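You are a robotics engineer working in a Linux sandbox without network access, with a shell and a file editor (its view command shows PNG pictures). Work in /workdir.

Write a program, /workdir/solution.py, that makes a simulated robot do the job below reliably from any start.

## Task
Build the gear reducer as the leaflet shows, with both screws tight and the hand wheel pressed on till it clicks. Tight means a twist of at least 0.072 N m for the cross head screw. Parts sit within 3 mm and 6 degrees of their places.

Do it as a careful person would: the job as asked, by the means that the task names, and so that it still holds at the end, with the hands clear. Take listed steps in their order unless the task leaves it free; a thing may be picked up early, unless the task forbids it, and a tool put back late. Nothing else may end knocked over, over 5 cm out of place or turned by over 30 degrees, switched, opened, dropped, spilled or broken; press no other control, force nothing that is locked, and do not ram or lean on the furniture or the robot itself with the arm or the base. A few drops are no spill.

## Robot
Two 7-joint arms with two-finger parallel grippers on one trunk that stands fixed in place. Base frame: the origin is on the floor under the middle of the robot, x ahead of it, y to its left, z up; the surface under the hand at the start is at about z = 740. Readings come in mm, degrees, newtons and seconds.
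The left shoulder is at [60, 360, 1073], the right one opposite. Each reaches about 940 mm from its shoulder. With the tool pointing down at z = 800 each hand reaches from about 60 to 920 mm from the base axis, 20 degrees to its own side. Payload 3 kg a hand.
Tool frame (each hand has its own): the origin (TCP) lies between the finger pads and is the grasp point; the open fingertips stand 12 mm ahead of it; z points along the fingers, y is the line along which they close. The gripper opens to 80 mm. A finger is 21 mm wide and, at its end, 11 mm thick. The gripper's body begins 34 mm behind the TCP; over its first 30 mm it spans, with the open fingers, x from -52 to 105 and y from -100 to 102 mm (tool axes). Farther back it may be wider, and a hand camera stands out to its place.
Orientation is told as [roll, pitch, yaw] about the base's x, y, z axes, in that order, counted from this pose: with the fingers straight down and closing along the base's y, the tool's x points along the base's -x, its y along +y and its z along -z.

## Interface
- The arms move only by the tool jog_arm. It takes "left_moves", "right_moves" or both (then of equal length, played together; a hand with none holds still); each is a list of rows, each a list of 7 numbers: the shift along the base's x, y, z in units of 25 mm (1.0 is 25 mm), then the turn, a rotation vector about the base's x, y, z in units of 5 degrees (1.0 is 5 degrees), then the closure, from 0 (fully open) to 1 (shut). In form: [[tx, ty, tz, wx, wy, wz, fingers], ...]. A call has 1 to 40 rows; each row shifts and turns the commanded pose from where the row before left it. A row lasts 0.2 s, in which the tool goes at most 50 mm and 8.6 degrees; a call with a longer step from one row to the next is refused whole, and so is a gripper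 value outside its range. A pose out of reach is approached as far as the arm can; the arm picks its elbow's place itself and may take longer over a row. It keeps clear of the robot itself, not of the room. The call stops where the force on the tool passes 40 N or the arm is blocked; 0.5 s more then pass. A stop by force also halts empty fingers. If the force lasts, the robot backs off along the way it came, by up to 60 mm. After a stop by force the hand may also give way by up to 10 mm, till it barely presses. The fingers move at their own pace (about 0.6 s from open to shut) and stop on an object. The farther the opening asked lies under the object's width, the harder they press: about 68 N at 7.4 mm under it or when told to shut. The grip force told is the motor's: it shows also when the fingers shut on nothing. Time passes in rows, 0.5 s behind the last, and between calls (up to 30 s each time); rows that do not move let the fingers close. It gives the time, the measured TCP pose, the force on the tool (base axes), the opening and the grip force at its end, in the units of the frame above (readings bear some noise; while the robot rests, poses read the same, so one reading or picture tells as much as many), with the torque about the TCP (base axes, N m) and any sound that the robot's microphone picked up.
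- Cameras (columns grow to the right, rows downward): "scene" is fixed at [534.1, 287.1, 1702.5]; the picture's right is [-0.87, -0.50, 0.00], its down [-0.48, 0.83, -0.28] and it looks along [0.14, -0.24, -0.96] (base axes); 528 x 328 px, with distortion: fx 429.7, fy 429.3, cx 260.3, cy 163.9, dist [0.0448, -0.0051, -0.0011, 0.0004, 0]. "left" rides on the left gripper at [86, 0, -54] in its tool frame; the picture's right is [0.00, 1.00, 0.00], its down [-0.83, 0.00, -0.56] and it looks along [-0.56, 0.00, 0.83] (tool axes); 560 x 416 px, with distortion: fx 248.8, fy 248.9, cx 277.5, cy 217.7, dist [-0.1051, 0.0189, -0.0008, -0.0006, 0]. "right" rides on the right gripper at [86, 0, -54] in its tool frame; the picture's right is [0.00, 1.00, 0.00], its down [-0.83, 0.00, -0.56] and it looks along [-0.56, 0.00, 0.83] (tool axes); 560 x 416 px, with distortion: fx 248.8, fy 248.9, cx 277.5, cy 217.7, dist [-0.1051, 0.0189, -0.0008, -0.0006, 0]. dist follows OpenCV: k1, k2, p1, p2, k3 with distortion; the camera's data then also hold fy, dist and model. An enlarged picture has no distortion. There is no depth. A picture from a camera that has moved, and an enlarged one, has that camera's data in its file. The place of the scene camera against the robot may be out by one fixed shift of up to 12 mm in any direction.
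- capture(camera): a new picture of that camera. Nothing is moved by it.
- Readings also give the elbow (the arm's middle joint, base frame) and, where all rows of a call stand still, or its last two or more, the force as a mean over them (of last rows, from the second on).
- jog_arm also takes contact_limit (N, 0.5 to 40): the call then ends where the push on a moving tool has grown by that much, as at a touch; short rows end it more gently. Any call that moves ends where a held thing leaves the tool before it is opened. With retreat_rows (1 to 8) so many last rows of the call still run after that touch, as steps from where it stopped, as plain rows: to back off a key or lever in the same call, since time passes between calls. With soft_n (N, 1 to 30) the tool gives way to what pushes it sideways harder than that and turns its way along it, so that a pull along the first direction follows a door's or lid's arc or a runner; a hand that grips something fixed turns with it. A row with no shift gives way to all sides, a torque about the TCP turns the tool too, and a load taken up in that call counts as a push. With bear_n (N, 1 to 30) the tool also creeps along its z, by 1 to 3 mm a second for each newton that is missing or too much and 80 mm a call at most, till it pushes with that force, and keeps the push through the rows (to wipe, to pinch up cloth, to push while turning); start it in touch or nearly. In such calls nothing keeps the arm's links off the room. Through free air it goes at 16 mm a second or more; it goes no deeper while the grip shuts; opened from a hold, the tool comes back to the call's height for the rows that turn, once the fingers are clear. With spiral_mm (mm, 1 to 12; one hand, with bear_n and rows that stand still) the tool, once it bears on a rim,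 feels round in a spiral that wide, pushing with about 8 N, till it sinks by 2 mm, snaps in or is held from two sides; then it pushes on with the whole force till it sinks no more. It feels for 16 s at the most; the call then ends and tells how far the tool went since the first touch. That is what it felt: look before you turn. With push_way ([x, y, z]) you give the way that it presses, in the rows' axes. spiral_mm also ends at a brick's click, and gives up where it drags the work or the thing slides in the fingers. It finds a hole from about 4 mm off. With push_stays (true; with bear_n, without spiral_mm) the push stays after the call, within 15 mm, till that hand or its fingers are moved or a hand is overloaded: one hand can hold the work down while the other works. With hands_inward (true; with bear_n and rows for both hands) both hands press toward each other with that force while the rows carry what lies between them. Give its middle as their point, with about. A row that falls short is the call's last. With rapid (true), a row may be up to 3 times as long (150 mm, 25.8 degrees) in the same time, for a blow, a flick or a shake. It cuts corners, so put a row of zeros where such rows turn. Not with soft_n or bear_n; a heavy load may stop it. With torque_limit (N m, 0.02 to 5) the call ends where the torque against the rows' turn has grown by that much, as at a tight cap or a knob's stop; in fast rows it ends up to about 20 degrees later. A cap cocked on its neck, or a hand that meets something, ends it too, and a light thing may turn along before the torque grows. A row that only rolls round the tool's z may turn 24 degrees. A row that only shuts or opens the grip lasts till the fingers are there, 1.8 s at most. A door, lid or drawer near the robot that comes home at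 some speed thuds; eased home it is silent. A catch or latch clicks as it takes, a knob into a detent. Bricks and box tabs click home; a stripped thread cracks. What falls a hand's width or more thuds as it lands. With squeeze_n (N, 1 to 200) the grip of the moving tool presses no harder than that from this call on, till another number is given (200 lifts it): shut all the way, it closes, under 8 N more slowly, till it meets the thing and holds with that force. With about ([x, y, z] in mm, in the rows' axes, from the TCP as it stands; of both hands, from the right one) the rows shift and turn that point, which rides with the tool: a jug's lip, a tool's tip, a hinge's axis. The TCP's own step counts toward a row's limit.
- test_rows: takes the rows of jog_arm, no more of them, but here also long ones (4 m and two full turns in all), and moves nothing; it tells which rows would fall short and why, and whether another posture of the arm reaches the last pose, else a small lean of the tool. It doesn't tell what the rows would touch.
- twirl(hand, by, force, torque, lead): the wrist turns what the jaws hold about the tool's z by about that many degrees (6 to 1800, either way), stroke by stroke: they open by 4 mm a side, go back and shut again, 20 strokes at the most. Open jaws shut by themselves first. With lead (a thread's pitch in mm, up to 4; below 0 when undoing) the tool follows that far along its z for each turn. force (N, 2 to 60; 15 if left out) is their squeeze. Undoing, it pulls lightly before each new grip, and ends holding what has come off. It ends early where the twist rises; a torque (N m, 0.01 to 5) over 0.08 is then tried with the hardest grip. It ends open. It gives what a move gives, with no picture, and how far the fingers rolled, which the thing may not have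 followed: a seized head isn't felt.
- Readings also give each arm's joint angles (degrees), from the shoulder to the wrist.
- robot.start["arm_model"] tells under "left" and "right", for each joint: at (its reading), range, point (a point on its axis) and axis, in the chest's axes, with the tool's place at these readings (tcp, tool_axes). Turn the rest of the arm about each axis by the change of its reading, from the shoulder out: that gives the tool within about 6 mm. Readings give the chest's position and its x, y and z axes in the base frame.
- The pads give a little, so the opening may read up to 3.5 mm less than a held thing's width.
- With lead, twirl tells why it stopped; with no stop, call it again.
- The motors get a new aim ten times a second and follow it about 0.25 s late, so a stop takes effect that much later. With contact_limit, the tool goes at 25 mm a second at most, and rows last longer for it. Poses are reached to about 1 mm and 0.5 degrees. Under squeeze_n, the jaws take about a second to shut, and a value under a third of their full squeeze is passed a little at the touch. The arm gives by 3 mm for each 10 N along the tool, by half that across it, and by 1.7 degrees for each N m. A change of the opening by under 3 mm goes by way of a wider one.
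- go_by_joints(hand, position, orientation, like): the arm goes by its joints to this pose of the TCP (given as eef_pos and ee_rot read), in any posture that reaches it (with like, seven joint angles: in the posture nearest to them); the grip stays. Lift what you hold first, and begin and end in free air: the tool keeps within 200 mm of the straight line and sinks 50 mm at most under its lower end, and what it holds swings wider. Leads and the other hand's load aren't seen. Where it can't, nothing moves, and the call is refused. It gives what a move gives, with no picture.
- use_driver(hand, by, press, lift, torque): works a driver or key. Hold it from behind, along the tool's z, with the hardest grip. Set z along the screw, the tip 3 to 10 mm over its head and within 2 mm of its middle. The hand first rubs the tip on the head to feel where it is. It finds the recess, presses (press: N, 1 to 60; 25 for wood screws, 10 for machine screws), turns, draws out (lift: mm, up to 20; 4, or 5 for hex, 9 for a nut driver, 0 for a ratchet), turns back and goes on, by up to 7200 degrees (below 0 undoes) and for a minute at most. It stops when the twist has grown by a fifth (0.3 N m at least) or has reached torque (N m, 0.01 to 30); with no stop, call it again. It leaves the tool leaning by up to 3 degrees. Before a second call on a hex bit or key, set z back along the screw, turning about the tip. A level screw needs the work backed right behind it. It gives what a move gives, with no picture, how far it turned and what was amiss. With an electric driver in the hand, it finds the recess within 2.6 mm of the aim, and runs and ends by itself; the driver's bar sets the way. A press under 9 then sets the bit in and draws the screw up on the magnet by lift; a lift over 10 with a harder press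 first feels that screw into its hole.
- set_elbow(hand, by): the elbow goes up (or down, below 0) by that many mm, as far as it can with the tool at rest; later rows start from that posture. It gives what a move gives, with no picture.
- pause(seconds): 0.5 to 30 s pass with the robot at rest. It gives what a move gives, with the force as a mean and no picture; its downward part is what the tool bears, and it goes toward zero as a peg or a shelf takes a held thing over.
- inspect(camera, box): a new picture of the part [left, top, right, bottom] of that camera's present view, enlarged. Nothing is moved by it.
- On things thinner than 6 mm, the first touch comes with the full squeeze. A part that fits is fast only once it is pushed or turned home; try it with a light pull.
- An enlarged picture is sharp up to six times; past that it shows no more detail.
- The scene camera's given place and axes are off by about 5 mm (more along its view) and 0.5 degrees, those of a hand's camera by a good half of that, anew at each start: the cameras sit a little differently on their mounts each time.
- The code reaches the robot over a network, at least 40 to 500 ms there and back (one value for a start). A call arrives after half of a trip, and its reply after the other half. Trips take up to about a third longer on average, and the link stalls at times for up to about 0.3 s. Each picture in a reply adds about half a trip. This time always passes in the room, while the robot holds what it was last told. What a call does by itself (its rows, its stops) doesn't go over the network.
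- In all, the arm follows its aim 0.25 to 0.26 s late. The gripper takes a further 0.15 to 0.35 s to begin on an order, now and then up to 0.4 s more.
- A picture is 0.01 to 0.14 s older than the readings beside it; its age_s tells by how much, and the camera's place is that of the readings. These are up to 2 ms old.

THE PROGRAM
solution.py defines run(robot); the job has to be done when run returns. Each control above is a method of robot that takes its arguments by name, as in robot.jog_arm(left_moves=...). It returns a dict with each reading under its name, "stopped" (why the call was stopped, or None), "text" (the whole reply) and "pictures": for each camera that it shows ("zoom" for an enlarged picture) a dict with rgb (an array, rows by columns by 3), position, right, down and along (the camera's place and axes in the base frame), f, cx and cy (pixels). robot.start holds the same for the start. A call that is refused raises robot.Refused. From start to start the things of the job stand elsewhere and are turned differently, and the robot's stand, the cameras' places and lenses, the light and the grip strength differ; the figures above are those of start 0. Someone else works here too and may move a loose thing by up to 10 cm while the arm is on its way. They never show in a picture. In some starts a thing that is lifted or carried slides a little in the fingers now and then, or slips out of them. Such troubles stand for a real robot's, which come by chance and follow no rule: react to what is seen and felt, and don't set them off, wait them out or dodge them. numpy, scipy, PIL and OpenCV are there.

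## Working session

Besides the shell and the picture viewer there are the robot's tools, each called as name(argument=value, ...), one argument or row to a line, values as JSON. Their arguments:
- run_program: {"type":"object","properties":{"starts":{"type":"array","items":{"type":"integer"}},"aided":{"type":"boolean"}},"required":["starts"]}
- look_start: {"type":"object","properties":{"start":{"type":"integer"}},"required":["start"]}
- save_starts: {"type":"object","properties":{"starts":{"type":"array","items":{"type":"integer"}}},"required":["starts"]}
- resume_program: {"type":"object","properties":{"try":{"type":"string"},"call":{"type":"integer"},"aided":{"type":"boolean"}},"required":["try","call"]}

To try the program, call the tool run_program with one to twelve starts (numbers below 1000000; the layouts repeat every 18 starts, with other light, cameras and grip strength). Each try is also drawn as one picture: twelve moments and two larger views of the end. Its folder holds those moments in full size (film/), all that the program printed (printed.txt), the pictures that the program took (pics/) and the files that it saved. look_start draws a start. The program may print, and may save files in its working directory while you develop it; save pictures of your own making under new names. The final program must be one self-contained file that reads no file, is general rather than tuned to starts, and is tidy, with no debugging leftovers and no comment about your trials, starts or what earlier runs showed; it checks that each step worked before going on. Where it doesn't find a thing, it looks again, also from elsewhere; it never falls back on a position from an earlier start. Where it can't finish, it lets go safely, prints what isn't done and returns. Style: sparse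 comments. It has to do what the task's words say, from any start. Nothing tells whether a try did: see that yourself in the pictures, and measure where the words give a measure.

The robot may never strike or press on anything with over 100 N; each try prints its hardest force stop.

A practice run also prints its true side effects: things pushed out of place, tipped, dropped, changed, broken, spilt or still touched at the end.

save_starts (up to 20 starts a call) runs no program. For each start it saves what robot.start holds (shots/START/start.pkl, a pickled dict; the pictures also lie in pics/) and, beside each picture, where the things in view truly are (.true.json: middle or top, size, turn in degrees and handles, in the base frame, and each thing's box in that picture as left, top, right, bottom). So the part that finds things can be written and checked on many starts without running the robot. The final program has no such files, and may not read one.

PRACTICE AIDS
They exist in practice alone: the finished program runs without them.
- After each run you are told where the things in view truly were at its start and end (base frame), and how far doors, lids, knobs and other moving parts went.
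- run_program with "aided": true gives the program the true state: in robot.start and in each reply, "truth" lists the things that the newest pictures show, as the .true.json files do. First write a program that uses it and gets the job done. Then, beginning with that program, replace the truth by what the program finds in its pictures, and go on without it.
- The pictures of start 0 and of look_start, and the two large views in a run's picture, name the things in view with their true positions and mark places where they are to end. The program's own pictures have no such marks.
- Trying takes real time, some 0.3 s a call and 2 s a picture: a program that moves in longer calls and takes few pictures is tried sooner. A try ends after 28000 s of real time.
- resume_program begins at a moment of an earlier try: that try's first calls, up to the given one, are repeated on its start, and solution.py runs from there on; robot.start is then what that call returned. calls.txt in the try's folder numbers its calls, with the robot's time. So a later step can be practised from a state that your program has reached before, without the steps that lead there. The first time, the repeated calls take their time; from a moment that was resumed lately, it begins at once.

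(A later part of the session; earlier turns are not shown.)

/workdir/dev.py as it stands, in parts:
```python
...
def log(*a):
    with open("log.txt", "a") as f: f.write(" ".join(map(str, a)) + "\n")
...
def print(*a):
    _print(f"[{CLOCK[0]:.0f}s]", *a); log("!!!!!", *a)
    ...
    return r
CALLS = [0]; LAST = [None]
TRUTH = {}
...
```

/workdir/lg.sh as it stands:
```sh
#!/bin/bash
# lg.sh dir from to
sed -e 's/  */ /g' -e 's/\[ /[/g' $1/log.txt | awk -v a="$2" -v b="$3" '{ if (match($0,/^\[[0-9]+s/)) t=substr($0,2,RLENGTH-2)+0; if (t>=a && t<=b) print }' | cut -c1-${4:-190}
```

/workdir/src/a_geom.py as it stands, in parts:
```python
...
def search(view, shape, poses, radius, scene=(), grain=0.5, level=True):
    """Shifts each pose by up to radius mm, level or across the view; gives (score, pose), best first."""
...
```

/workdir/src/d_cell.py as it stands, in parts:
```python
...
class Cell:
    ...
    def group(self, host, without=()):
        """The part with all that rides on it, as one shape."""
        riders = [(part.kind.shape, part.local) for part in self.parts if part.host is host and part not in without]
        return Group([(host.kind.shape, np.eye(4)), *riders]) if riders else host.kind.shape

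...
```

```bash
cd /workdir && ./lg.sh runs/033_start202 0 600 150 | grep -v "<" | head -120
```

```text
[0s #0] ===== finding the parts
[3s #3] n000 calibrate left 0.94 [-0.05 -1.78 -2.63 -0.26 -0. 0. ]
[7s #6] n001 calibrate right 0.95 [1.49 -0.07 2.89 0.13 0.17 0.07]
[12s #10] n002 identify base 0.68 0.91 [707.08 30.65 739.08] -86.88
[12s #11] n003 identify bridge 0.63 0.93 [808.74 66.17 753.39] -94.76
[12s #12] n004 identify output gear 0.41 0.91 [588.47 -153.62 738.8 ] 89.84
[12s #13] n005 identify hand wheel 0.66 0.88 [833.52 -105.61 738.94] 0.03
[12s #14] n006 identify bush 0.64 0.89 [702.7 176.95 739.7 ] 0.38
[12s #15] n007 identify bush 0.62 0.94 [701.26 268.14 739.33] 0.53
[12s #16] n008 identify bush 0.62 0.91 [732.04 330.85 739.25] 0.86
[12s #17] n009 identify spacer 0.64 0.84 [760.27 -101.48 737.81] 0.05
[38s #23] n010 identify holder 0.32 0.72 [813.24 316.62 741.57] -79.51
[38s #24] n011 identify double gear 0.10 0.14 [1007.15 -127.44 740. ] 136.19
[58s #29] n012 identify double gear 0.43 0.83 [580.98 210.83 738.36] 83.46
[70s #33] n013 identify pinion 0.44 0.86 [565.26 116.21 741.04] 39.83
[70s #33] ===== making room for the spacer
[70s #33] ===== making room for the double gear
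[70s #33] ===== making room for the pinion
[70s #33] ===== making room for the output gear
[70s #33] ===== making room for the bridge
[70s #33] ===== making room for the hand wheel
[70s #33] ===== fitting the bush
[82s #36] n014 locate bush 0.94 [0.79 0.98 -0.49 -0.26 0.22 -0.01]
[84s #37] pick bush left 50.38 [-6.16 5.1 0. ] 117.04 [0. 0. 10.5] 13.00 0.00
[89s #40] gripped 18.70 [0.1 0. 0.1] -0.04
[96s #43] n015 in hand bush 0.95 [0.81 0.04 -0.88 0.09 0.47 0.02]
[96s #44] n016 base 0.77 [-1.98 -1.9 1.15 -0.22 -0.1 0.1 ]
[102s #46] bear 5 [1.07 0.11 9. -0.16 0.12 -0.12] [-1.1 0.2 5.1]
 at [704.3, 76.5, 767.5] [0.5, 7.7, -46.9] F [0.3, 0.8, 0.7] T [0.01, 0.01, 0.01] 18.7
[107s #47] spiral [0.47 3.01 -0.5 0.4 -0.18 -0.2 ] [0.3 0.8 0.7]
[109s #48] bear 6 [0.67 3.11 -0.4 0.1 -0.45 -0.29] [-0.3 -0.5 5.5]
[111s #50] n017 in hand bush 0.96 [0.08 -0. -0.06 -0.03 0.28 -0. ]
[111s #50] landed [-3.17 0.52 -0.33 0.24 0.38 -0.4 ]
[115s #53] n018 base 0.73 [1.29 2.56 -0.96 -0.17 -0.02 0.13]
[115s #53] n019 lift bush 0.87 0.00 [-0.18 0.22 0.61 -0.06 -0.13 0. ]
[115s #53] ===== fitting the bush
[118s #55] n020 locate bush 0.94 [0.04 2.6 1.13 0.22 0.21 -0.01]
[120s #56] pick bush left -29.49 [0. -0. 0.] 149.91 [0. 0. 9.] 13.00 0.00
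[125s #59] gripped 18.20 [-0.3 0.5 -0.4] 0.80
[130s #62] n021 in hand bush 0.93 [-1.03 0.01 1.43 0.08 0.45 0. ]
[130s #63] n022 base 0.86 [-0.8 -1.26 0.34 -0.06 0.18 -0.17]
[136s #65] bear 5 [0.37 0.54 0.88 0.08 0.14 0.01] [-2.7 0.9 6.8]
[137s #67] n023 in hand bush 0.92 [-0.03 0. 0.02 -0.06 0.13 0.01]
[137s #67] landed [-0.96 0.13 0.85 -0.02 0.2 0. ]
[141s #70] n024 base 0.84 [0.81 0.9 0.02 0.11 0.31 0.34]
[141s #70] n025 lift bush 0.91 0.00 [-0.2 0.04 0.39 0.18 -0.43 -0.07]
[141s #70] ===== fitting the bush
[147s #72] n026 locate bush 0.96 [-0.72 -0.75 0.38 0.03 0.3 -0.01]
[148s #73] pick bush left 0.85 [0. -0. 0.] 125.78 [0. 0. 9.] 13.00 0.00
[153s #76] gripped 18.70 [-0.6 0.1 0.1] 0.26
[160s #79] n027 in hand bush 0.90 [-0.86 0.05 -0.15 0.6 0.5 0. ]
[160s #80] n028 base 0.80 [-2.59 -1.01 -0.18 0.14 -0.1 -0.04]
[166s #82] bear 5 [-0.06 0.82 4.99 0.21 -0.08 0.01] [2. 1.2 0.9]
[168s #83] bear 5 [1.54 2.52 0.89 0.11 -0.09 -0.09] [-0.2 0.1 5.2]
[170s #85] n029 in hand bush 0.88 [0.12 0. -0.07 -0.04 0.17 0.01]
[170s #85] landed [-3.07 1.53 0.96 0.04 0.37 0. ]
[174s #88] n030 base 0.78 [2.28 2.17 0.49 0.16 -0.15 -0. ]
[174s #88] n031 lift bush 0.91 0.00 [0.08 0.11 0.59 0.03 0.12 0.01]
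[174s #88] ===== fitting the input shaft
[180s #90] n032 locate input shaft 0.78 [0.01 -1.13 -0.32 0.21 0.02 0.52]
[183s #91] pick input shaft left -48.98 [0.21 0.02 0. ] 64.09 [0. 0. 4.] 44.00 0.21
[188s #94] gripped 8.80 [1. -0.3 0. ] -0.38
[194s #97] n033 in hand input shaft 0.73 [2.82 0. -1.12 0.21 0.56 0.59]
[194s #98] n034 base 0.88 [0.69 -1.57 0.08 -0.56 0. -0.19]
[202s #100] bear 5 [-2.45 -0.12 1.29 -0.17 0.04 -0.09] [-1. 1.6 5.3]
[203s #102] n035 in hand input shaft 0.71 [0.1 0.04 0.06 -0.21 0.62 -1.74]
[203s #102] landed [-1. -2.9 1.33 -0.08 0.48 1.85]
[207s #105] n036 base 0.85 [-1.77 -0.1 0.39 -0.28 0.16 0.04]
[207s #105] n037 lift input shaft 0.82 0.00 [-0.03 -0.05 0.04 0.25 0.72 0.01]
[207s #106] n038 gauge input shaft 0.81 [-0.19 -0.31 0.49 -0.23 0.86 -1.56] -96.37
[207s #106] ===== fitting the short shaft
[216s #108] n039 locate short shaft 0.83 [-0.46 -0.22 0.4 -0.16 0.08 -0.29]
[218s #109] pick short shaft left -49.79 [-0.16 0.08 0. ] 57.90 [0. 0. 9.] 42.00 0.18
[223s #112] gripped 8.40 [0. -0.4 0.3] 0.06
[230s #115] n040 in hand short shaft 0.67 [-0.28 0.02 0.03 0.13 -0.58 -0.68]
[230s #116] n041 base 0.81 [0.02 -0.96 0.43 -0.22 0.73 0.02]
[243s #118] bear 5 [0.83 1.66 2.18 -0.22 0.01 0.12] [-0.8 -0.1 4.3]
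[244s #120] n042 in hand short shaft 0.69 [0.39 -0.1 -0.45 0.18 -1.19 4.91]
[244s #120] landed [-2.59 0.1 0.88 0.01 -0.08 0.12]
[253s #123] n043 base 0.79 [0.27 1.94 0.69 -0.16 0.65 -0.07]
[253s #123] n044 lift short shaft 0.72 0.00 [0.18 0.16 0.3 0.04 -0.69 -2.46]
[253s #124] n045 gauge short shaft 0.76 [-0.15 0.03 1.09 -0.44 -0.22 -3.9 ] -90.49
[253s #124] ===== fitting the short shaft
[263s #126] n046 locate short shaft 0.79 [-1.28 1.58 0.45 -0.1 -0. -0.47]
[266s #127] pick short shaft left -49.98 [-0.1 -0. 0. ] 49.47 [0. 0. 3.] 42.00 0.10
[270s #130] gripped 8.60 [-0.7 -0.5 0.1] -0.54
[277s #133] n047 in hand short shaft 0.75 [-2.01 -0. -0.87 0.34 0.01 -0.72]
[277s #134] n048 base 0.78 [-2. -0.27 -0.71 -0.07 -0.08 0.03]
[286s #136] bear 5 [-1.43 0.64 11.88 -0.1 -0.02 -0.2 ] [-1.4 -0.2 5.6]
 at [706.4, -1.2, 794.4] [0.8, -0.9, -57.5] F [-1.3, -0.4, 1.3] T [0.02, 0.03, -0.03] 8.6
[289s #137] spiral [1.37 -0.46 0.38 -0.51 -0.87 -0.1 ] [-1.3 -0.4 1.3]
[296s #138] bear 6 [1.87 -0.66 0.28 -0.68 -1.34 -0.29] [-0.2 2. 5. ]
[297s #140] n049 in hand short shaft 0.73 [0.16 -0. -0.31 -0.15 -1.36 0.43]
[297s #140] landed [1.88 3.03 0.78 2. -1.92 -0.93]
[301s #143] n050 base 0.77 [2.01 -0.31 0.87 0.21 -0.08 -0.36]
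[301s #143] n051 lift short shaft 0.78 0.00 [0.09 -0.05 0.21 -0.62 -0.64 -0.96]
[301s #144] n052 gauge short shaft 0.75 [0.36 0.11 0.37 -0.55 -0.96 0.25] -87.76
[301s #144] ===== fitting the spacer
[317s #147] n053 locate spacer 0.90 [-0.12 1.76 2.14 0.35 0.05 -0.11]
[320s #148] pick spacer right 99.95 [0. -0. 0.] 51.25 [0. 0. 9.] 9.00 0.00
[325s #151] gripped 17.20 [-0.8 -0.1 0.8] 0.42
[329s #154] n054 in hand spacer 0.95 [0.13 0. 2.83 0.53 -0.56 0.03]
[329s #155] n055 base 0.75 [0.18 1.46 -1.62 0.01 -0.41 0.42]
[342s #157] bear 5 [-0.16 -0.34 -0.96 -0.05 -0.19 -0.01] [0.5 0.5 -0.2]
[344s #158] bear 5 [-0.86 -1.54 -2.66 0.18 -0.16 -0.01] [0.3 -0.1 4.7]
[346s #160] n056 in hand spacer 0.85 [0.44 -0.01 -0.36 0.11 -0.09 0.03]
[346s #160] landed [2.23 -1.71 1.1 0.14 0.26 -0.04]
[350s #163] n057 base 0.75 [-0.56 -0.88 0.59 0.47 -0.25 -0.44]
[350s #163] n058 lift spacer 0.84 0.00 [-0.17 -0.38 -0.76 0.42 0.3 0.07]
[350s #163] ===== fitting the double gear
[361s #165] n059 locate double gear 0.85 [-3.33 -2.52 -1.04 -0.05 -0.21 -0.33]
[370s #166] pick double gear right 153.13 [0. -0. 0.] 32.64 [0. 0. 7.5] 30.50 0.00
[375s #169] gripped 17.20 [-0.6 -0.3 -0.1] -0.25
[380s #172] n060 in hand double gear 0.80 [0.96 0.02 -0.55 0.59 0.13 0.3 ]
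[380s #173] n061 base 0.74 [0.04 -0.51 3.16 0.66 -0.01 -0.55]
[393s #175] bear 5 [0.19 1.43 3.68 0.07 0.02 -0. ] [0.1 0.4 0.7]
[395s #176] bear 5 [1.49 0.43 -2.52 0. -0.2 -0.11] [0. 0.7 4.9]
[397s #178] n062 in hand double gear 0.84 [-0.04 -0.01 0.08 -0.11 -0.15 0.24]
[397s #178] landed [-0.37 1.13 -2.5 -0.13 0.1 -0.24]
[402s #181] n063 base 0.75 [1.34 -0.14 -2.23 -0.05 -0.07 0.65]
```

```bash
cd /workdir && ./lg.sh runs/033_start203 1380 2140 170 | grep -v "^ at" | cut -c1-170
```

```text
[1392s #303] stroke 7.50 16.80 239.72 [-0.01 -0.01 -0.04] [-0.3 1. 0.4]
[1401s #308] n100 base 0.83 [-0.74 -0.72 0.18 0.17 -0.01 -0.43]
[1401s #308] n101 lift screw 0.93 0.00 [0.01 0.04 0.64 -0.2 -0.09 -0.01]
[1401s #308] ===== tightening the second screw
[1429s #310] n102 base 0.74 [0.92 0.01 0.68 0.4 -0.37 -0.15]
 <jog_arm #313> stopped in row 6 (left hand): the force on the tool changed by as much as was asked; the commanded pose now lies on the row's line, as far along as the to
[1468s #317] stroke 7.60 15.79 239.97 [0.03 -0.03 -0.02] [0.1 -0.3 -1.3]
 <jog_arm #321> stopped in row 5 (left hand): the force on the tool changed by as much as was asked; the commanded pose now lies on the row's line, as far along as the to
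[1498s #325] stroke 7.90 15.79 239.93 [0.05 -0.02 0.01] [0. -2.2 -0.6]
 <jog_arm #329> stopped in row 5 (left hand): the force on the tool changed by as much as was asked; the commanded pose now lies on the row's line, as far along as the to
[1527s #333] stroke 7.80 14.49 239.95 [-0.02 -0.01 0.01] [-1.6 3. 0.2]
 <jog_arm #337> stopped in row 6 (left hand): the force on the tool changed by as much as was asked; the commanded pose now lies on the row's line, as far along as the to
[1556s #341] stroke 7.70 15.99 239.91 [-0.01 -0.04 0.03] [-0.3 -3.4 0.4]
 <jog_arm #345> stopped in row 5 (left hand): the force on the tool changed by as much as was asked; the commanded pose now lies on the row's line, as far along as the to
[1586s #349] stroke 7.40 14.69 239.81 [0.01 -0.02 0. ] [0.1 0.3 -0.5]
 <jog_arm #353> stopped in row 6 (left hand): the force on the tool changed by as much as was asked; the commanded pose now lies on the row's line, as far along as the to
[1614s #357] stroke 7.50 15.29 239.98 [0.01 0.01 0.01] [0.8 -2.9 0.2]
 <jog_arm #361> stopped in row 6 (left hand): the force on the tool changed by as much as was asked; the commanded pose now lies on the row's line, as far along as the to
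 <jog_arm #365> stopped in row 7 (left hand): the torque grew by the amount asked; the commanded pose is now the measured one
[1639s #365] stroke 7.60 15.99 50.34 [0.01 0.03 0.01] [0.1 -1.3 -1. ]
 <jog_arm #369> stopped in row 5 (left hand): the force on the tool changed by as much as was asked; the commanded pose now lies on the row's line, as far along as the to
[1674s #374] stroke 7.40 15.89 240.01 [-0.09 -0.01 0.02] [-1. -3.3 -0.3]
 <jog_arm #378> stopped in row 5 (left hand): the force on the tool changed by as much as was asked; the commanded pose now lies on the row's line, as far along as the to
 <jog_arm #382> stopped in row 2 (left hand): the torque grew by the amount asked; the commanded pose is now the measured one
[1697s #382] stroke 7.00 15.69 4.34 [-0.01 0.02 0.06] [0.3 0.2 0.4]
 <jog_arm #386> stopped in row 5 (left hand): the force on the tool changed by as much as was asked; the commanded pose now lies on the row's line, as far along as the to
[1731s #391] stroke 7.60 15.79 240.08 [0.02 0.08 0.08] [-2.4 5. 0.9]
[1741s #396] n103 base 0.72 [-1.11 0.29 -0.08 -0.11 0.35 0.54]
[1741s #396] n104 lift screw 0.91 0.00 [-0.07 -0.15 -0.52 0.26 -0.41 -0.03]
!!!!! Trying again: the screw is not tight.
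[1780s #398] n105 base 0.74 [0.43 0.69 -0.7 0.16 -0.21 -0.32]
 <jog_arm #401> stopped in row 7 (left hand): the force on the tool changed by as much as was asked; the commanded pose now lies on the row's line, as far along as the to
 <jog_arm #405> stopped in row 9 (left hand): the torque grew by the amount asked; the commanded pose is now the measured one
[1814s #405] stroke 7.30 16.64 60.16 [0.02 -0.05 0.01] [-1.3 -1.1 -0.7]
 <jog_arm #409> stopped in row 5 (left hand): the force on the tool changed by as much as was asked; the commanded pose now lies on the row's line, as far along as the to
 <jog_arm #413> stopped in row 39 (left hand): the torque grew by the amount asked; the commanded pose is now the measured one
[1844s #413] stroke 7.60 16.44 150.46 [0.01 0.02 0. ] [0. 0.7 0.3]
[1850s #417] n106 base 0.81 [-0.64 -1.95 -0.14 0.03 -0.14 0.17]
[1850s #417] n107 lift screw 0.86 0.00 [0.06 -0.07 -0.05 0.45 0.29 0.05]
[1850s #417] ===== tightening the first screw
[1865s #419] n108 base 0.66 [0.08 0.85 0.09 -0.17 0.7 -0.01]
 <jog_arm #422> stopped in row 6 (left hand): the force on the tool changed by as much as was asked; the commanded pose now lies on the row's line, as far along as the to
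[1894s #426] stroke 7.20 17.07 240.00 [0.09 0.03 0. ] [-2.8 4.7 1.1]
 <jog_arm #430> stopped in row 3 (left hand): the force on the tool changed by as much as was asked; the commanded pose now lies on the row's line, as far along as the to
!!!!! Trying again: the fingers have no proper hold of the screw.
[1920s #436] n109 base 0.67 [1.26 1.24 0.44 -0.08 0.54 -1.66]
 <jog_arm #439> stopped in row 6 (left hand): the force on the tool changed by as much as was asked; the commanded pose now lies on the row's line, as far along as the to
[1955s #443] stroke 7.70 16.07 240.03 [-0.09 -0.08 0. ] [0.9 -0.5 -1.3]
 <jog_arm #447> stopped in row 5 (left hand): the force on the tool changed by as much as was asked; the commanded pose now lies on the row's line, as far along as the to
 <jog_arm #451> stopped in row 20 (left hand): the torque grew by the amount asked; the commanded pose is now the measured one
[1984s #451] stroke 7.70 16.37 144.95 [-0.03 -0.01 0.06] [-0.2 1.1 0. ]
 <jog_arm #455> stopped in row 3 (left hand): the force on the tool changed by as much as was asked; the commanded pose now lies on the row's line, as far along as the to
!!!!! Trying again: the fingers have no proper hold of the screw.
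[2008s #461] n110 base 0.68 [-0.59 0.82 -1.58 -0.23 0.49 -0.5 ]
 <jog_arm #464> stopped in row 5 (left hand): the force on the tool changed by as much as was asked; the commanded pose now lies on the row's line, as far along as the to
 <jog_arm #468> stopped in row 3 (left hand): the torque grew by the amount asked; the commanded pose is now the measured one
[2042s #468] stroke 7.10 16.33 10.80 [0.09 0.01 0.08] [1.1 1.1 0.5]
 <jog_arm #472> stopped in row 5 (left hand): the force on the tool changed by as much as was asked; the commanded pose now lies on the row's line, as far along as the to
 <jog_arm #476> stopped in row 5 (left hand): the torque grew by the amount asked; the commanded pose is now the measured one
[2060s #476] stroke 7.20 17.33 13.00 [0.01 0.03 0.03] [0.3 -0.4 0. ]
[2067s #480] n111 base 0.59 [0.2 -0.06 -0.68 0.18 0.7 0.39]
[2067s #480] n112 lift screw 0.86 0.00 [-0.09 0.17 -0.64 -0.59 -0.09 0.26]
[2067s #480] ===== pressing on the hand wheel
[2087s #483] n113 locate hand wheel 0.87 [3.11 -1.24 -0.78 -0.07 0.1 -0.03]
[2090s #484] pick hand wheel right 30.32 [0. -0. 0.] 88.08 [0. 0. 5.] 10.00 0.00
[2098s #487] gripped 28.70 [-0.4 -0.1 -0.8] -0.04
[2106s #490] n114 in hand hand wheel 0.94 [-0.93 0.03 0.07 -0.02 -0.16 0. ]
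[2106s #491] n115 base 0.69 [-1. -0.93 0.58 0.05 0.44 0.19]
[2128s #493] bear 5 [0.95 0.76 -3.6 0.27 -0.09 -0.03] [-0.7 1.5 3.7]
 <jog_arm #494> heard: snap
[2131s #494] press 12 snapsnap [-0.55 1.76 0.8 0.27 -0.09 -0.03] [-1.3 -1. 11.1]
[2134s #495] landed [-1.77 0.08 0.9 0.11 0.17 -0.03]
[2139s #498] n116 base 0.67 [-1.54 1.11 0.82 -0.12 0.5 0.04]
[2139s #498] n117 lift hand wheel 0.87 0.00 [-0.4 0.03 0.8 0.31 -0.42 3.89]
!!!!! The reducer is built.
```

```bash
cd /workdir && ./lg.sh runs/033_start206 1080 1900 170 | grep -v "suspect" | cut -c1-170; grep -B12 -A8 -i "40 N\|force" runs/033_start210/log.txt | grep -v suspect | cut -c1-220 | head -60
```

```text
[1113s #262] n090 locate screw 0.44 [-2.06 0.48 0.04 -0.01 0.05 0.01]
!!!!! Trying again: the screw is not where it was.
 <jog_arm #263> hardest press of base, trunk or arm so far: 33 N
 <jog_arm #264> hardest press of base, trunk or arm so far: 33 N
 <jog_arm #265> hardest press of base, trunk or arm so far: 33 N
 <jog_arm #266> hardest press of base, trunk or arm so far: 33 N
[1132s #268] n091 identify holder 0.42 0.53 [813.81 266.35 737.4 ] -95.93
 <jog_arm #269> hardest press of base, trunk or arm so far: 33 N
 <jog_arm #270> hardest press of base, trunk or arm so far: 33 N
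[1166s #271] n092 locate screw 0.54 [-2.4 -2.41 -0.03 -0.06 -0.07 0. ]
 <jog_arm #272> hardest press of base, trunk or arm so far: 33 N
[1172s #272] pick screw left -35.93 [-0.06 -0.07 0. ] 40.81 [0. 0. 7.5] 14.00 0.10
 <jog_arm #273> hardest press of base, trunk or arm so far: 33 N
 <jog_arm #274> hardest press of base, trunk or arm so far: 33 N
 <jog_arm #275> hardest press of base, trunk or arm so far: 33 N
[1180s #275] gripped 7.70 [0.4 0.3 0.4] 0.33
 <jog_arm #276> hardest press of base, trunk or arm so far: 33 N
 <jog_arm #277> hardest press of base, trunk or arm so far: 33 N
[1188s #278] n093 in hand screw 0.94 [-1.57 -0.01 0.82 -4.48 -11.92 -0.35]
[1188s #279] n094 base 0.70 [-0.33 -1.85 -3.08 -0.06 1.05 -0.58]
 <jog_arm #280> hardest press of base, trunk or arm so far: 33 N
 <jog_arm #281> hardest press of base, trunk or arm so far: 33 N
[1227s #281] bear 5 [-1.06 0.76 1.66 0.09 -0.15 0.24] [-1.7 -0.6 4.3]
 <jog_arm #282> hardest press of base, trunk or arm so far: 33 N
[1230s #283] n095 in hand screw 0.86 [0.16 0.19 0.05 -2.63 1.32 -0.59]
[1230s #283] landed [-1.86 -0.76 3.24 1.68 2.63 0.09]
 <jog_arm #284> hardest press of base, trunk or arm so far: 33 N
 <jog_arm #285> hardest press of base, trunk or arm so far: 33 N
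[1240s #286] n096 base 0.70 [0.31 0.42 1.96 -0.23 0.98 0.95]
[1240s #286] n097 lift screw 0.68 0.00 [-0.33 -0.27 -0.51 0.92 -0.4 -0.51]
[1240s #286] ===== fitting the screw
 <jog_arm #287> hardest press of base, trunk or arm so far: 33 N
[1272s #288] n098 locate screw 0.45 [-0.93 -3.62 0.13 -0.03 -0.03 -0.01]
!!!!! Trying again: the screw is not where it was.
 <jog_arm #289> hardest press of base, trunk or arm so far: 33 N
 <jog_arm #290> hardest press of base, trunk or arm so far: 33 N
 <jog_arm #291> hardest press of base, trunk or arm so far: 33 N
[1289s #293] n099 identify holder 0.45 0.54 [813.49 266.35 739.02] -96.14
 <jog_arm #294> hardest press of base, trunk or arm so far: 33 N
 <jog_arm #295> hardest press of base, trunk or arm so far: 33 N
[1314s #296] n100 locate screw 0.40 [-1.61 -3.3 0.15 0. -0.01 -0.01]
!!!!! Trying again: the screw is not where it was.
 <jog_arm #297> hardest press of base, trunk or arm so far: 33 N
 <jog_arm #298> hardest press of base, trunk or arm so far: 33 N
 <jog_arm #300> hardest press of base, trunk or arm so far: 33 N
 <jog_arm #302> hardest press of base, trunk or arm so far: 33 N
[1335s #303] made out screw [(6, 0.5, 276, 173), (0, 0.44, 424, 155), (12, 0.41, 254, 176), (8, 0.35, 212, 164)]
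[1335s #303] n101 examine 1 screw - [666.55 133.86 755. ]
[1335s #303] n102 examine 1 screw - [666.55 133.86 755. ]
 truth []
 <jog_arm #304> hardest press of base, trunk or arm so far: 33 N
 <jog_arm #306> hardest press of base, trunk or arm so far: 33 N
[1371s #307] made out screw [(0, 0.76, 589, 19), (2, 0.75, 589, 19), (5, 0.6, 486, 153), (6, 0.53, 486, 147)]
[1371s #307] n103 examine 2 screw 0.76 [806.16 177.42 754.93] 19.05
[1371s #307] n104 examine 2 screw 0.76 [806.16 177.42 754.93] 19.05
 truth []
 <jog_arm #308> hardest press of base, trunk or arm so far: 33 N
[1404s #309] n105 locate screw 0.78 [-1.04 -1.2 0.73 0.65 2.39 -0.19]
 <jog_arm #310> hardest press of base, trunk or arm so far: 33 N
[1409s #310] pick screw left -25.73 [-4.25 -7.51 0. ] 56.04 [6. 0. 9.] 14.00 16.62
 <jog_arm #311> hardest press of base, trunk or arm so far: 33 N
 <jog_arm #312> hardest press of base, trunk or arm so far: 33 N
 <jog_arm #313> hardest press of base, trunk or arm so far: 33 N
[1417s #313] gripped 7.20 [-0.3 0. 0.8] -0.41
 <jog_arm #314> hardest press of base, trunk or arm so far: 33 N
 <jog_arm #315> hardest press of base, trunk or arm so far: 33 N
[1425s #316] n106 in hand screw 0.97 [1.34 -0.02 -3.9 -5.33 0.42 -0.73]
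[1425s #317] n107 base 0.64 [-0.21 0.59 -0.45 -0.3 0.66 -0.12]
 <jog_arm #318> hardest press of base, trunk or arm so far: 33 N
 <jog_arm #319> hardest press of base, trunk or arm so far: 33 N
[1447s #319] bear 5 [-0.45 -0.4 1.14 -0.24 -0.1 -0.05] [0.9 0. 6. ]
 <jog_arm #320> hardest press of base, trunk or arm so far: 33 N
[1449s #321] n108 in hand screw 0.89 [0.22 -0.06 -0.13 1.8 -0.17 0.27]
[1449s #321] landed [0.43 -1.17 3.11 -1.39 -1.44 0.05]
 <jog_arm #322> hardest press of base, trunk or arm so far: 33 N
 <jog_arm #323> hardest press of base, trunk or arm so far: 33 N
[1456s #324] n109 base 0.72 [-2.19 -1.09 -1.4 -0.19 0.26 0.28]
[1456s #324] n110 lift screw 0.70 0.00 [-0.1 -0.18 0.06 0.71 0.06 -0.12]
[1456s #324] ===== starting the first screw
 <jog_arm #325> hardest press of base, trunk or arm so far: 33 N
[1482s #326] n111 base 0.63 [0.23 0.73 0.86 -0.26 0.53 -0.08]
 <jog_arm #327> hardest press of base, trunk or arm so far: 33 N
 <jog_arm #328> hardest press of base, trunk or arm so far: 33 N
 <jog_arm #329> hardest press of base, trunk or arm so far: 33 N | stopped in row 6 (left hand): the force on the tool changed by as much as was asked; the commanded pose
 at [644.5, 138.7, 819.4] [0.2, 0.0, 54.4] F [1.0, -0.2, 0.5] T [-0.01, -0.04, 0.01] 15.5
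 <jog_arm #330> hardest press of base, trunk or arm so far: 33 N
 <jog_arm #331> hardest press of base, trunk or arm so far: 33 N
 <jog_arm #332> hardest press of base, trunk or arm so far: 33 N
 <jog_arm #333> hardest press of base, trunk or arm so far: 33 N
[1511s #333] stroke 7.60 16.54 240.00 [-0.01 0.03 0.02] [1.9 -2.7 -0.3]
 <jog_arm #334> hardest press of base, trunk or arm so far: 33 N
 <jog_arm #335> hardest press of base, trunk or arm so far: 33 N
 <jog_arm #336> hardest press of base, trunk or arm so far: 33 N
 <jog_arm #337> hardest press of base, trunk or arm so far: 33 N | stopped in row 6 (left hand): the force on the tool changed by as much as was asked; the commanded pose
 at [645.7, 139.8, 820.1] [0.0, 0.3, 54.2] F [0.3, 0.4, -0.4] T [-0.02, -0.03, 0.0] 14.7
 <jog_arm #338> hardest press of base, trunk or arm so far: 33 N
 <jog_arm #339> hardest press of base, trunk or arm so far: 33 N
 <jog_arm #340> hardest press of base, trunk or arm so far: 33 N
 <jog_arm #341> hardest press of base, trunk or arm so far: 33 N
[1539s #341] stroke 7.90 17.24 239.95 [-0.02 -0.02 0.01] [-0.1 0.7 3.5]
 <jog_arm #342> hardest press of base, trunk or arm so far: 33 N
 <jog_arm #343> hardest press of base, trunk or arm so far: 33 N
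 <jog_arm #344> hardest press of base, trunk or arm so far: 33 N
 <jog_arm #345> hardest press of base, trunk or arm so far: 33 N | stopped in row 5 (left hand): the force on the tool changed by as much as was asked; the commanded pose
 at [645.0, 139.4, 819.2] [0.0, 0.1, 54.1] F [0.7, -0.1, 0.6] T [0.0, 0.0, 0.03] 14.7
 <jog_arm #346> hardest press of base, trunk or arm so far: 33 N
 <jog_arm #347> hardest press of base, trunk or arm so far: 33 N
 <jog_arm #348> hardest press of base, trunk or arm so far: 33 N
 <jog_arm #349> hardest press of base, trunk or arm so far: 33 N
[1566s #349] stroke 7.80 16.34 239.95 [0.04 0.05 0.01] [-1.9 4.2 1.8]
 <jog_arm #350> hardest press of base, trunk or arm so far: 33 N
 <jog_arm #351> hardest press of base, trunk or arm so far: 33 N
 <jog_arm #352> hardest press of base, trunk or arm so far: 33 N
 <jog_arm #353> hardest press of base, trunk or arm so far: 33 N | stopped in row 5 (left hand): the force on the tool changed by as much as was asked; the commanded pose
 at [643.6, 139.3, 818.6] [0.2, 0.0, 54.3] F [-0.4, 0.3, -0.3] T [-0.03, -0.04, -0.01] 14.8
 <jog_arm #354> hardest press of base, trunk or arm so far: 33 N
 <jog_arm #355> hardest press of base, trunk or arm so far: 33 N
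 <jog_arm #356> hardest press of base, trunk or arm so far: 33 N
 <jog_arm #357> hardest press of base, trunk or arm so far: 33 N
[1594s #357] stroke 8.00 15.74 239.88 [0.07 -0.04 0. ] [1. 2.6 -0.5]
 <jog_arm #358> hardest press of base, trunk or arm so far: 33 N
 <jog_arm #359> hardest press of base, trunk or arm so far: 33 N
 <jog_arm #360> hardest press of base, trunk or arm so far: 33 N
 <jog_arm #361> hardest press of base, trunk or arm so far: 33 N
[1602s #362] n112 base 0.73 [-0.95 0.09 -0.74 0.36 -0.05 -0.59]
[1602s #362] n113 lift screw 0.80 1.50 [0.04 0.21 0.92 -0.54 0.17 0.02]
[1602s #362] ===== tightening the second screw
 <jog_arm #363> hardest press of base, trunk or arm so far: 33 N
[1624s #364] n114 base 0.71 [-0.3 1.15 0.23 0.14 0.11 0.46]
 <jog_arm #365> hardest press of base, trunk or arm so far: 33 N
 <jog_arm #366> hardest press of base, trunk or arm so far: 33 N
 <jog_arm #367> hardest press of base, trunk or arm so far: 33 N | stopped in row 5 (left hand): the force on the tool changed by as much as was asked; the commanded pose
 at [649.0, -21.6, 818.1] [0.2, 0.0, 41.9] F [0.1, 0.3, 0.9] T [0.0, 0.0, -0.05] 14.9
 <jog_arm #368> hardest press of base, trunk or arm so far: 33 N
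 <jog_arm #369> hardest press of base, trunk or arm so far: 33 N
 <jog_arm #370> hardest press of base, trunk or arm so far: 33 N
 <jog_arm #371> hardest press of base, trunk or arm so far: 33 N
[1663s #371] stroke 7.20 15.44 239.92 [0.03 0. -0.04] [-1. 0. -0.3]
 <jog_arm #372> hardest press of base, trunk or arm so far: 33 N
 <jog_arm #373> hardest press of base, trunk or arm so far: 33 N
 <jog_arm #374> hardest press of base, trunk or arm so far: 33 N
 <jog_arm #375> hardest press of base, trunk or arm so far: 33 N | stopped in row 6 (left hand): the force on the tool changed by as much as was asked; the commanded pose
 at [648.7, -21.1, 819.5] [0.0, -0.2, 42.1] F [-0.1, 0.4, -0.8] T [0.06, -0.02, -0.05] 14.6
 <jog_arm #376> hardest press of base, trunk or arm so far: 33 N
 <jog_arm #377> hardest press of base, trunk or arm so far: 33 N
 <jog_arm #378> hardest press of base, trunk or arm so far: 33 N
 <jog_arm #379> hardest press of base, trunk or arm so far: 33 N
[1692s #379] stroke 8.00 16.84 239.84 [0.04 0.02 -0.02] [-0.2 0. 1.2]
 <jog_arm #380> hardest press of base, trunk or arm so far: 33 N
 <jog_arm #381> hardest press of base, trunk or arm so far: 33 N
 <jog_arm #382> hardest press of base, trunk or arm so far: 33 N
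 <jog_arm #383> hardest press of base, trunk or arm so far: 33 N | stopped in row 5 (left hand): the force on the tool changed by as much as was asked; the commanded pose
 at [647.7, -20.3, 818.9] [0.0, -0.1, 41.9] F [0.4, 1.0, 0.7] T [-0.04, 0.02, 0.0] 14.7
 <jog_arm #384> hardest press of base, trunk or arm so far: 33 N
 <jog_arm #385> hardest press of base, trunk or arm so far: 33 N
 <jog_arm #386> hardest press of base, trunk or arm so far: 33 N
 <jog_arm #387> hardest press of base, trunk or arm so far: 33 N
[1720s #387] stroke 7.70 16.24 239.99 [-0.03 -0.05 0.03] [-0.1 -2.1 0.4]
 <jog_arm #388> hardest press of base, trunk or arm so far: 33 N
 <jog_arm #389> hardest press of base, trunk or arm so far: 33 N
 <jog_arm #390> hardest press of base, trunk or arm so far: 33 N
 <jog_arm #391> hardest press of base, trunk or arm so far: 33 N | stopped in row 5 (left hand): the force on the tool changed by as much as was asked; the commanded pose
 at [648.2, -22.1, 819.1] [-0.2, 0.0, 42.0] F [-0.4, 1.3, 0.7] T [0.04, 0.01, -0.02] 15.1
 <jog_arm #392> hardest press of base, trunk or arm so far: 33 N
 <jog_arm #393> hardest press of base, trunk or arm so far: 33 N
 <jog_arm #394> hardest press of base, trunk or arm so far: 33 N
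 <jog_arm #395> hardest press of base, trunk or arm so far: 33 N
[1748s #395] stroke 7.50 16.44 239.95 [0.09 -0.03 0.02] [-2.5 3.4 0. ]
 <jog_arm #396> hardest press of base, trunk or arm so far: 33 N
 <jog_arm #397> hardest press of base, trunk or arm so far: 33 N
 <jog_arm #398> hardest press of base, trunk or arm so far: 33 N
 <jog_arm #399> hardest press of base, trunk or arm so far: 33 N | stopped in row 5 (left hand): the force on the tool changed by as much as was asked; the commanded pose
 at [647.6, -22.0, 819.2] [0.1, 0.1, 42.1] F [-0.3, -0.8, -0.8] T [-0.01, -0.03, 0.02] 14.4
 <jog_arm #400> hardest press of base, trunk or arm so far: 33 N
 <jog_arm #401> hardest press of base, trunk or arm so far: 33 N
 <jog_arm #402> hardest press of base, trunk or arm so far: 33 N
 <jog_arm #403> hardest press of base, trunk or arm so far: 33 N
[1775s #403] stroke 6.90 16.54 240.03 [0.03 0.02 -0.04] [0.4 -0.2 0.5]
 <jog_arm #404> hardest press of base, trunk or arm so far: 33 N
 <jog_arm #405> hardest press of base, trunk or arm so far: 33 N
 <jog_arm #406> hardest press of base, trunk or arm so far: 33 N
 <jog_arm #407> hardest press of base, trunk or arm so far: 33 N | stopped in row 5 (left hand): the force on the tool changed by as much as was asked; the commanded pose
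 at [648.5, -20.3, 818.8] [-0.2, 0.0, 42.0] F [-1.0, 0.7, 0.6] T [0.01, 0.01, -0.01] 15.6
 <jog_arm #408> hardest press of base, trunk or arm so far: 33 N
 <jog_arm #409> hardest press of base, trunk or arm so far: 33 N
 <jog_arm #410> hardest press of base, trunk or arm so far: 33 N
 <jog_arm #411> hardest press of base, trunk or arm so far: 33 N
[1803s #411] stroke 7.40 16.14 239.94 [0. 0.02 -0.01] [0.2 5. 0.8]
 <jog_arm #412> hardest press of base, trunk or arm so far: 33 N
 <jog_arm #413> hardest press of base, trunk or arm so far: 33 N
 <jog_arm #414> hardest press of base, trunk or arm so far: 33 N
 <jog_arm #415> hardest press of base, trunk or arm so far: 33 N | stopped in row 4 (left hand): the force on the tool changed by as much as was asked; the commanded pose
 at [649.8, -20.3, 818.5] [0.1, 0.0, 41.9] F [0.5, 0.4, -0.2] T [0.01, 0.01, -0.01] 15.6
 <jog_arm #416> hardest press of base, trunk or arm so far: 33 N
 <jog_arm #417> hardest press of base, trunk or arm so far: 33 N
 <jog_arm #418> hardest press of base, trunk or arm so far: 33 N
 <jog_arm #419> hardest press of base, trunk or arm so far: 33 N | stopped in row 6 (left hand): the held thing left the tool; the commanded pose is now the measured one
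 at [649.0, -22.3, 823.4] [0.3, -0.2, 10.8] F [-0.5, -0.3, 0.3] T [-0.02, -0.01, -0.02] 0.2
[1825s #419] stroke 0.20 15.84 31.24 [-0.02 -0.01 -0.02] [-0.5 -0.3 0.3]
 <jog_arm #420> hardest press of base, trunk or arm so far: 33 N
 <jog_arm #421> hardest press of base, trunk or arm so far: 33 N
 <jog_arm #422> hardest press of base, trunk or arm so far: 33 N
 <jog_arm #423> hardest press of base, trunk or arm so far: 33 N | stopped in row 7 (left hand): the force on the tool changed by as much as was asked; the commanded pose
 at [649.2, -22.9, 818.6] [0.3, -0.1, 41.9] F [0.1, -0.6, 0.7] T [-0.02, 0.01, 0.0] 15.2
 <jog_arm #424> hardest press of base, trunk or arm so far: 33 N
 <jog_arm #425> hardest press of base, trunk or arm so far: 33 N
 <jog_arm #426> hardest press of base, trunk or arm so far: 33 N
 <jog_arm #427> hardest press of base, trunk or arm so far: 33 N | stopped in row 5 (left hand): the torque grew by the amount asked; the commanded pose is now the measur
 at [647.8, -20.7, 821.0] [0.1, 0.1, 13.3] F [-0.9, 1.2, 0.3] T [-0.04, 0.01, -0.02] 7.3
[1843s #427] stroke 7.30 15.94 28.74 [-0.04 0.01 -0.02] [-0.9 1.2 0.3]
 <jog_arm #428> hardest press of base, trunk or arm so far: 33 N
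 <jog_arm #429> hardest press of base, trunk or arm so far: 33 N
 <jog_arm #430> hardest press of base, trunk or arm so far: 33 N
 <jog_arm #431> hardest press of base, trunk or arm so far: 33 N | stopped in row 6 (left hand): the force on the tool changed by as much as was asked; the commanded pose
 at [646.9, -22.3, 818.6] [0.1, 0.2, 41.7] F [-0.6, -0.2, -0.4] T [0.02, -0.01, 0.02] 15.2
 <jog_arm #432> hardest press of base, trunk or arm so far: 33 N
 <jog_arm #433> hardest press of base, trunk or arm so far: 33 N
 <jog_arm #434> hardest press of base, trunk or arm so far: 33 N
 <jog_arm #435> hardest press of base, trunk or arm so far: 33 N | stopped in row 10 (left hand): the torque grew by the amount asked; the commanded pose is now the measu
 at [646.7, -21.5, 819.6] [-0.2, -0.3, 10.7] F [-0.3, -1.1, 0.6] T [-0.02, 0.01, 0.02] 7.2
[1861s #435] stroke 7.20 15.94 31.34 [-0.02 0.01 0.02] [-0.3 -1.1 0.6]
 <jog_arm #436> hardest press of base, trunk or arm so far: 33 N
 <jog_arm #437> hardest press of base, trunk or arm so far: 33 N
 <jog_arm #438> hardest press of base, trunk or arm so far: 33 N
[1867s #439] n115 base 0.76 [-0.49 -2.16 0.82 0.19 -0.17 0.53]
[1867s #439] n116 lift screw 0.76 0.00 [0.11 0.08 -0. -0.22 0.87 0.09]
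[1867s #439] ===== tightening the first screw
 <jog_arm #440> hardest press of base, trunk or arm so far: 33 N
[1886s #441] n117 base 0.73 [-0.69 -0.59 -2.09 -0.76 0.72 -0.07]
 <jog_arm #442> hardest press of base, trunk or arm so far: 33 N
 <jog_arm #443> hardest press of base, trunk or arm so far: 33 N
 <jog_arm #444> hardest press of base, trunk or arm so far: 33 N | stopped in row 5 (left hand): the force on the tool changed by as much as was asked; the commanded pose
 at [642.4, 139.0, 819.5] [0.1, 0.1, 54.3] F [-0.1, 0.9, -0.9] T [-0.01, 0.01, 0.0] 15.1
 <jog_arm #445> hardest press of base, trunk or arm so far: 33 N
 <jog_arm #446> hardest press of base, trunk or arm so far: 33 N
 <jog_arm #447> hardest press of base, trunk or arm so far: 33 N
 <jog_arm #448> hardest press of base, trunk or arm so far: 33 N
[712s #198]  bear 10 [ 0.36  0.11  2.95  0.04  0.26 -3.58] [-1.7  1.1 11.2]
[714s #200] n070 in hand pinion 0.82 [-0.08 -0.09  0.11 -0.44 -0.06 -1.02]
[714s #200]  landed [-0.4  -0.35  2.14  0.04 -0.22 -2.46]
[725s #203] n071 base 0.71 [-0.43 -1.6   1.68 -0.14  0.04 -0.23]
[725s #203] n072 lift pinion 0.80 0.00 [-0.38  0.31 -0.57  0.47 -0.19  0.63]
[725s #203]  ===== fitting the output gear
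[764s #206] n073 locate output gear 0.88 [  0.83   1.44  -1.76  -0.31   0.09 179.96]
[793s #207]  pick output gear right 11.63 [ 0. -0.  0.] 188.28 [0. 0. 7.] 17.00 0.00
[830s #210]  gripped 16.90 [-0.2 -0.2  0.8] -0.47
[839s #213] n074 in hand output gear 0.70 [ 1.35  0.08 -2.14  0.06 -1.32  0.1 ]
[839s #214] n075 base 0.65 [-0.6   1.95  0.6   1.02 -0.35  0.17]
[839s #215] n076 gauge double gear 0.86 [-0.01  1.2   0.43  0.33  0.06 -1.04] 33.72
   <jog_arm #217> stopped in row 6 (right hand): the force on the tool changed by as much as was asked; the commanded pose now lies on the row's line, as far along as the tool got
      at [682.8, 8.8, 817.8] [0.0, 1.1, 122.6] F [0.4, -0.2, 0.1] T [-0.01, 0.03, 0.01] 16.9
[899s #218]  bear 5 [ 3.11  0.72  3.45  0.22  0.07 -0.18] [-0.3  0.3 -0.8]
[906s #220]  bear 5 [ 3.21  0.42 -1.05  0.22  0.06 -4.98] [ 0.9 -0.3  5.8]
[908s #222] n077 in hand output gear 0.84 [-0.4  -0.06  0.57 -0.02  0.96  0.09]
[908s #222]  landed [-0.77  1.16 -1.13  0.39 -0.63 -5.08]
[922s #225] n078 base 0.62 [ 0.58  0.86 -0.52  0.47 -0.18 -0.07]
[922s #225] n079 lift output gear 0.89 0.00 [ 0.11 -0.04 -0.96 -0.31  0.22  0.09]
[922s #225]  ===== fitting the bridge
[962s #228] n080 locate bridge 0.00 [ 3.76  5.97 -0.03 -0.    0.   -0.05]
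!!!!! Trying again: the bridge is not where it was.
[989s #235]  made out bridge [(0, 0.91, 1987, 2), (1, 0.91, 1987, 2), (3, 0.91, 1987, 2), (4, 0.75, 1989, 58)]
[989s #235] n081 examine 0 bridge 0.91 [575.5  464.41 742.82] 2.10
[989s #235] n082 examine 0 bridge 0.91 [575.5  464.41 742.82] 2.10
      truth []
[1024s #237] n083 locate bridge 0.92 [-0.7   1.    0.22  0.26 -0.01 -0.53]
[1028s #238]  pick bridge left -95.43 [ 0. -0.  0.] 271.99 [18.  0.  9.] 4.00 0.00
   <jog_arm #241> stops so far: 1, the hardest at 40 N | stopped in row 1 (left hand): the force on the tool passed its limit at 40 N (the readings are from after the stop); the commanded pose is now the measured one
      at [572.6, 447.0, 752.4] [-0.1, 0.1, -95.4] F [-0.4, 0.0, -0.4] T [-0.09, 0.03, -0.01] 24.9
[1035s #241]  gripped 24.90 [-0.4  0.  -0.4] -0.60
   <jog_arm #242> stops so far: 1, the hardest at 40 N
   <jog_arm #243> stops so far: 1, the hardest at 40 N
[1044s #244] n084 in hand bridge 0.96 [-0.55 -0.04 -1.15  0.42  0.22  0.06]
[1044s #245] n085 base 0.76 [-0.46 -0.08  2.57  0.39  0.37 -0.05]
   <jog_arm #246> stops so far: 1, the hardest at 40 N
   <jog_arm #247> stops so far: 1, the hardest at 40 N
   <jog_arm #248> stops so far: 1, the hardest at 40 N
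[1092s #248]  bear 5 [ 0.83 -0.8  -2.69  0.18 -0.4   0.19] [-1.   0.4  4.5]
   <jog_arm #249> stops so far: 1, the hardest at 40 N
[1094s #250] n086 in hand bridge 0.95 [ 0.05 -0.02  0.03 -0.01  0.03  0.01]
[1094s #250]  landed [ 0.63  0.86 -2.69  0.29  0.15  0.28]
   <jog_arm #251> stops so far: 1, the hardest at 40 N
   <jog_arm #252> stops so far: 1, the hardest at 40 N
[1107s #253] n087 base 0.70 [ 0.43  0.41 -2.31  0.14  0.23  0.44]
[1107s #253] n088 lift bridge 0.91 0.00 [ 0.23  0.56 -0.1   0.24 -0.02 -0.15]
[1107s #253]  ===== fitting the screw
   <jog_arm #254> stops so far: 1, the hardest at 40 N
[1142s #255] n089 locate screw 0.88 [-1.83 -1.49 -0.51  0.23  0.05  0.  ]
   <jog_arm #256> stops so far: 1, the hardest at 40 N
[1147s #256]  pick screw left -73.04 [0.23 0.05 0.  ] 34.79 [0.  0.  7.5] 14.00 0.23
   <jog_arm #257> stops so far: 1, the hardest at 40 N
   <jog_arm #258> stops so far: 1, the hardest at 40 N
   <jog_arm #259> stops so far: 1, the hardest at 40 N
[1155s #259]  gripped 7.50 [-0.5  0.4  0.3] 0.10
   <jog_arm #260> stops so far: 1, the hardest at 40 N
   <jog_arm #261> stops so far: 1, the hardest at 40 N
[1163s #262] n090 in hand screw 0.92 [ 0.46  0.06 -0.13 -0.24 -0.62 -0.  ]
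[1163s #263] n091 base 0.74 [-0.81 -1.12  0.65 -0.57  0.17 -0.58]
```

```bash
cd /workdir && sed -i 's/extra = \[l for l in r\["text"\].split("\\n") if not l.startswith((/extra = [l for l in r["text"].split("\\n") if not ("so far" in l and (l in SEEN or SEEN.add(l))) and not l.startswith((/; s/^CALLS = \[0\]; LAST = \[None\]/CALLS = [0]; LAST = [None]; SEEN = set()/' dev.py && grep -n "SEEN" dev.py | cut -c1-150; cat > t31.py <<'EOF'
import glob,re,sys
for f in sorted(glob.glob(sys.argv[1]+'/log.txt')):
    out=[];stop=False
    for l in open(f):
        if '===== starting' in l or '===== tightening' in l: out.append('|')
        if 'torque grew' in l: stop=True
        m=re.search(r'stroke (\S+) (\S+) (\S+)',l)
        if m:
            a=float(m.group(3)); out.append((f'{a:.0f}'+'*'*stop) if stop or a<235 else '.'); stop=False
        if 'proper hold' in l: out.append('H')
        if 'crack' in l: out.append('CRACK')
    if out: print(f.split('/')[1],' '.join(out))
EOF
python3 t31.py 'runs/02[4-9]*'; python3 t31.py 'runs/03*'; ./lg.sh runs/033_start206 30 130 200 | grep -v "suspect"| head -40
```

```text
65:CALLS = [0]; LAST = [None]; SEEN = set()
77:                extra = [l for l in r["text"].split("\n") if not ("so far" in l and (l in SEEN or SEEN.add(l))) and not l.startswith(("time", "left
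026_start0 | |
026_start16 | |
026_start2 | |
026_start6 | |
026_start9 | |
028_start5 -0 -0 -0 -0
028_start6 -0 -0 -0* -0* -0 -0 -0* -1*
029_start11 | -0 -0 -0 -0 | -0* -0 -0 -1* | -1*
029_start13 | -0 | -0 -0* | -0* 2*
029_start15 | | -0* 1* | -1* -0* -0*
029_start2 | -0 -0 -0 | -0 -0 -0 -0 -0 -1* | -0 -0* 2*
029_start4 | -0* -0 | 0* | 1*
029_start8 | -0* | -0* | 1*
029_start9 | -0 -0 | -0 -0 -0 -1* -0* | -1* 3*
030_start0 | . . . . | . . . . . . 36* 35* | . . 46* 58*
030_start1 | . . . . | . . . . . . . 17* 13* | . . H 49* 43*
030_start7 | . . . . | . . . . . . 75* 76* | . . 40* 70*
030_start9 | . . . . | . . . . . . 116* 27* | . . . 28* 6*
033_start200 | . . . . | . . . . . . 27* 5* | . . 66* 32*
033_start201 | . . . . | . . . . . . 39* 42* | . . 32* 38*
033_start203 | . . . . | . . . . . . 50* . 4* . 60* 150* | . H . 145* H 11* 13*
033_start205 | . . . . | . . . . . . . 21* 24* | . . 70* 12*
033_start206 | . . . . | . . . . . . 31 29* 31* | . . 58* 8*
033_start207 | . . . . | . . . . . . 49* 51* | . . . 20* 24*
033_start208 | . . . . | . . . . . . 55* 62* | . . 36* 41*
033_start209 | . . H . . . . | . . . . . . 31* 8* | 56* 10*
033_start210 | . . . . | . . . . . . 62* 13* | . . 92* 7*
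033_start211 | . . . . | . . . . . . 35* 39* | . . 66* 11*
[45s #25] n012 identify double gear 0.52 0.82 [594.69 327.77 741.23] 75.29
[45s #25] ===== making room for the spacer
[45s #25] ===== making room for the double gear
[45s #25] ===== making room for the pinion
[45s #25] ===== making room for the output gear
[45s #25] ===== making room for the bridge
[45s #25] ===== making room for the hand wheel
[45s #25] ===== fitting the bush
[56s #27] n013 locate bush 0.00 [9.32 1.84 -0. 0. 0. 0. ]
!!!!! Trying again: the bush is not where it was.
[64s #34] made out bush [(3, 0.89, 988, 0), (0, 0.89, 989, 3), (2, 0.46, 952, 59), (7, 0.42, 932, 37)]
[64s #34] n014 examine 0 bush 0.89 [911.2 114.25 746.47] 0.00
[64s #34] n015 examine 0 bush 0.89 [911.2 114.25 746.47] 0.00
 truth []
[82s #36] n016 locate bush 0.77 [-0.01 -0.08 1.58 -0.04 -0.37 -0.07]
[83s #37] pick bush left 173.06 [-4.84 -39.71 0. ] 6.62 [0. 0. 9.] 13.00 0.00
 <jog_arm #39> the left forearm leant on something, up to 31 N
 <jog_arm #40> the left forearm leant on something, up to 32 N | hardest press of base, trunk or arm so far: 32 N
 <jog_arm #41> the left forearm leant on something, up to 34 N | hardest press of base, trunk or arm so far: 33 N
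!!!!! Trying again: the hand met something on its way to the bush.
 <jog_arm #42> hardest press of base, trunk or arm so far: 33 N
[91s #43] n017 locate bush 0.87 [-1.32 -0.54 -0.18 -0.15 -0.13 0.02]
 <jog_arm #44> hardest press of base, trunk or arm so far: 33 N
[92s #44] pick bush left 153.07 [-18.11 -35.66 0. ] 7.44 [0. 0. 9.] 13.00 0.00
 <jog_arm #45> hardest press of base, trunk or arm so far: 33 N
 <jog_arm #46> hardest press of base, trunk or arm so far: 33 N
 <jog_arm #47> hardest press of base, trunk or arm so far: 33 N
[97s #47] gripped 18.50 [0.4 0.1 -0.1] 0.20
 <jog_arm #48> hardest press of base, trunk or arm so far: 33 N
[99s #49] n018 in hand bush 0.83 [-0.13 0.03 -0.44 -0.23 0.8 -0.26]
[99s #49] set down 6.91 [660. 416. 740.] 0.00
 <jog_arm #50> hardest press of base, trunk or arm so far: 33 N
 <jog_arm #51> hardest press of base, trunk or arm so far: 33 N
 <jog_arm #52> hardest press of base, trunk or arm so far: 33 N
 <jog_arm #53> hardest press of base, trunk or arm so far: 33 N
 <jog_arm #54> hardest press of base, trunk or arm so far: 33 N
[117s #55] n019 locate bush 0.93 [-0.48 -1.08 0.3 0.2 -0.06 -0.06]
 <jog_arm #56> hardest press of base, trunk or arm so far: 33 N
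[118s #56] pick bush left -116.71 [7.15 -3.6 0. ] 206.34 [0. -0. 10.5] 13.00 0.00
 <jog_arm #57> hardest press of base, trunk or arm so far: 33 N
```

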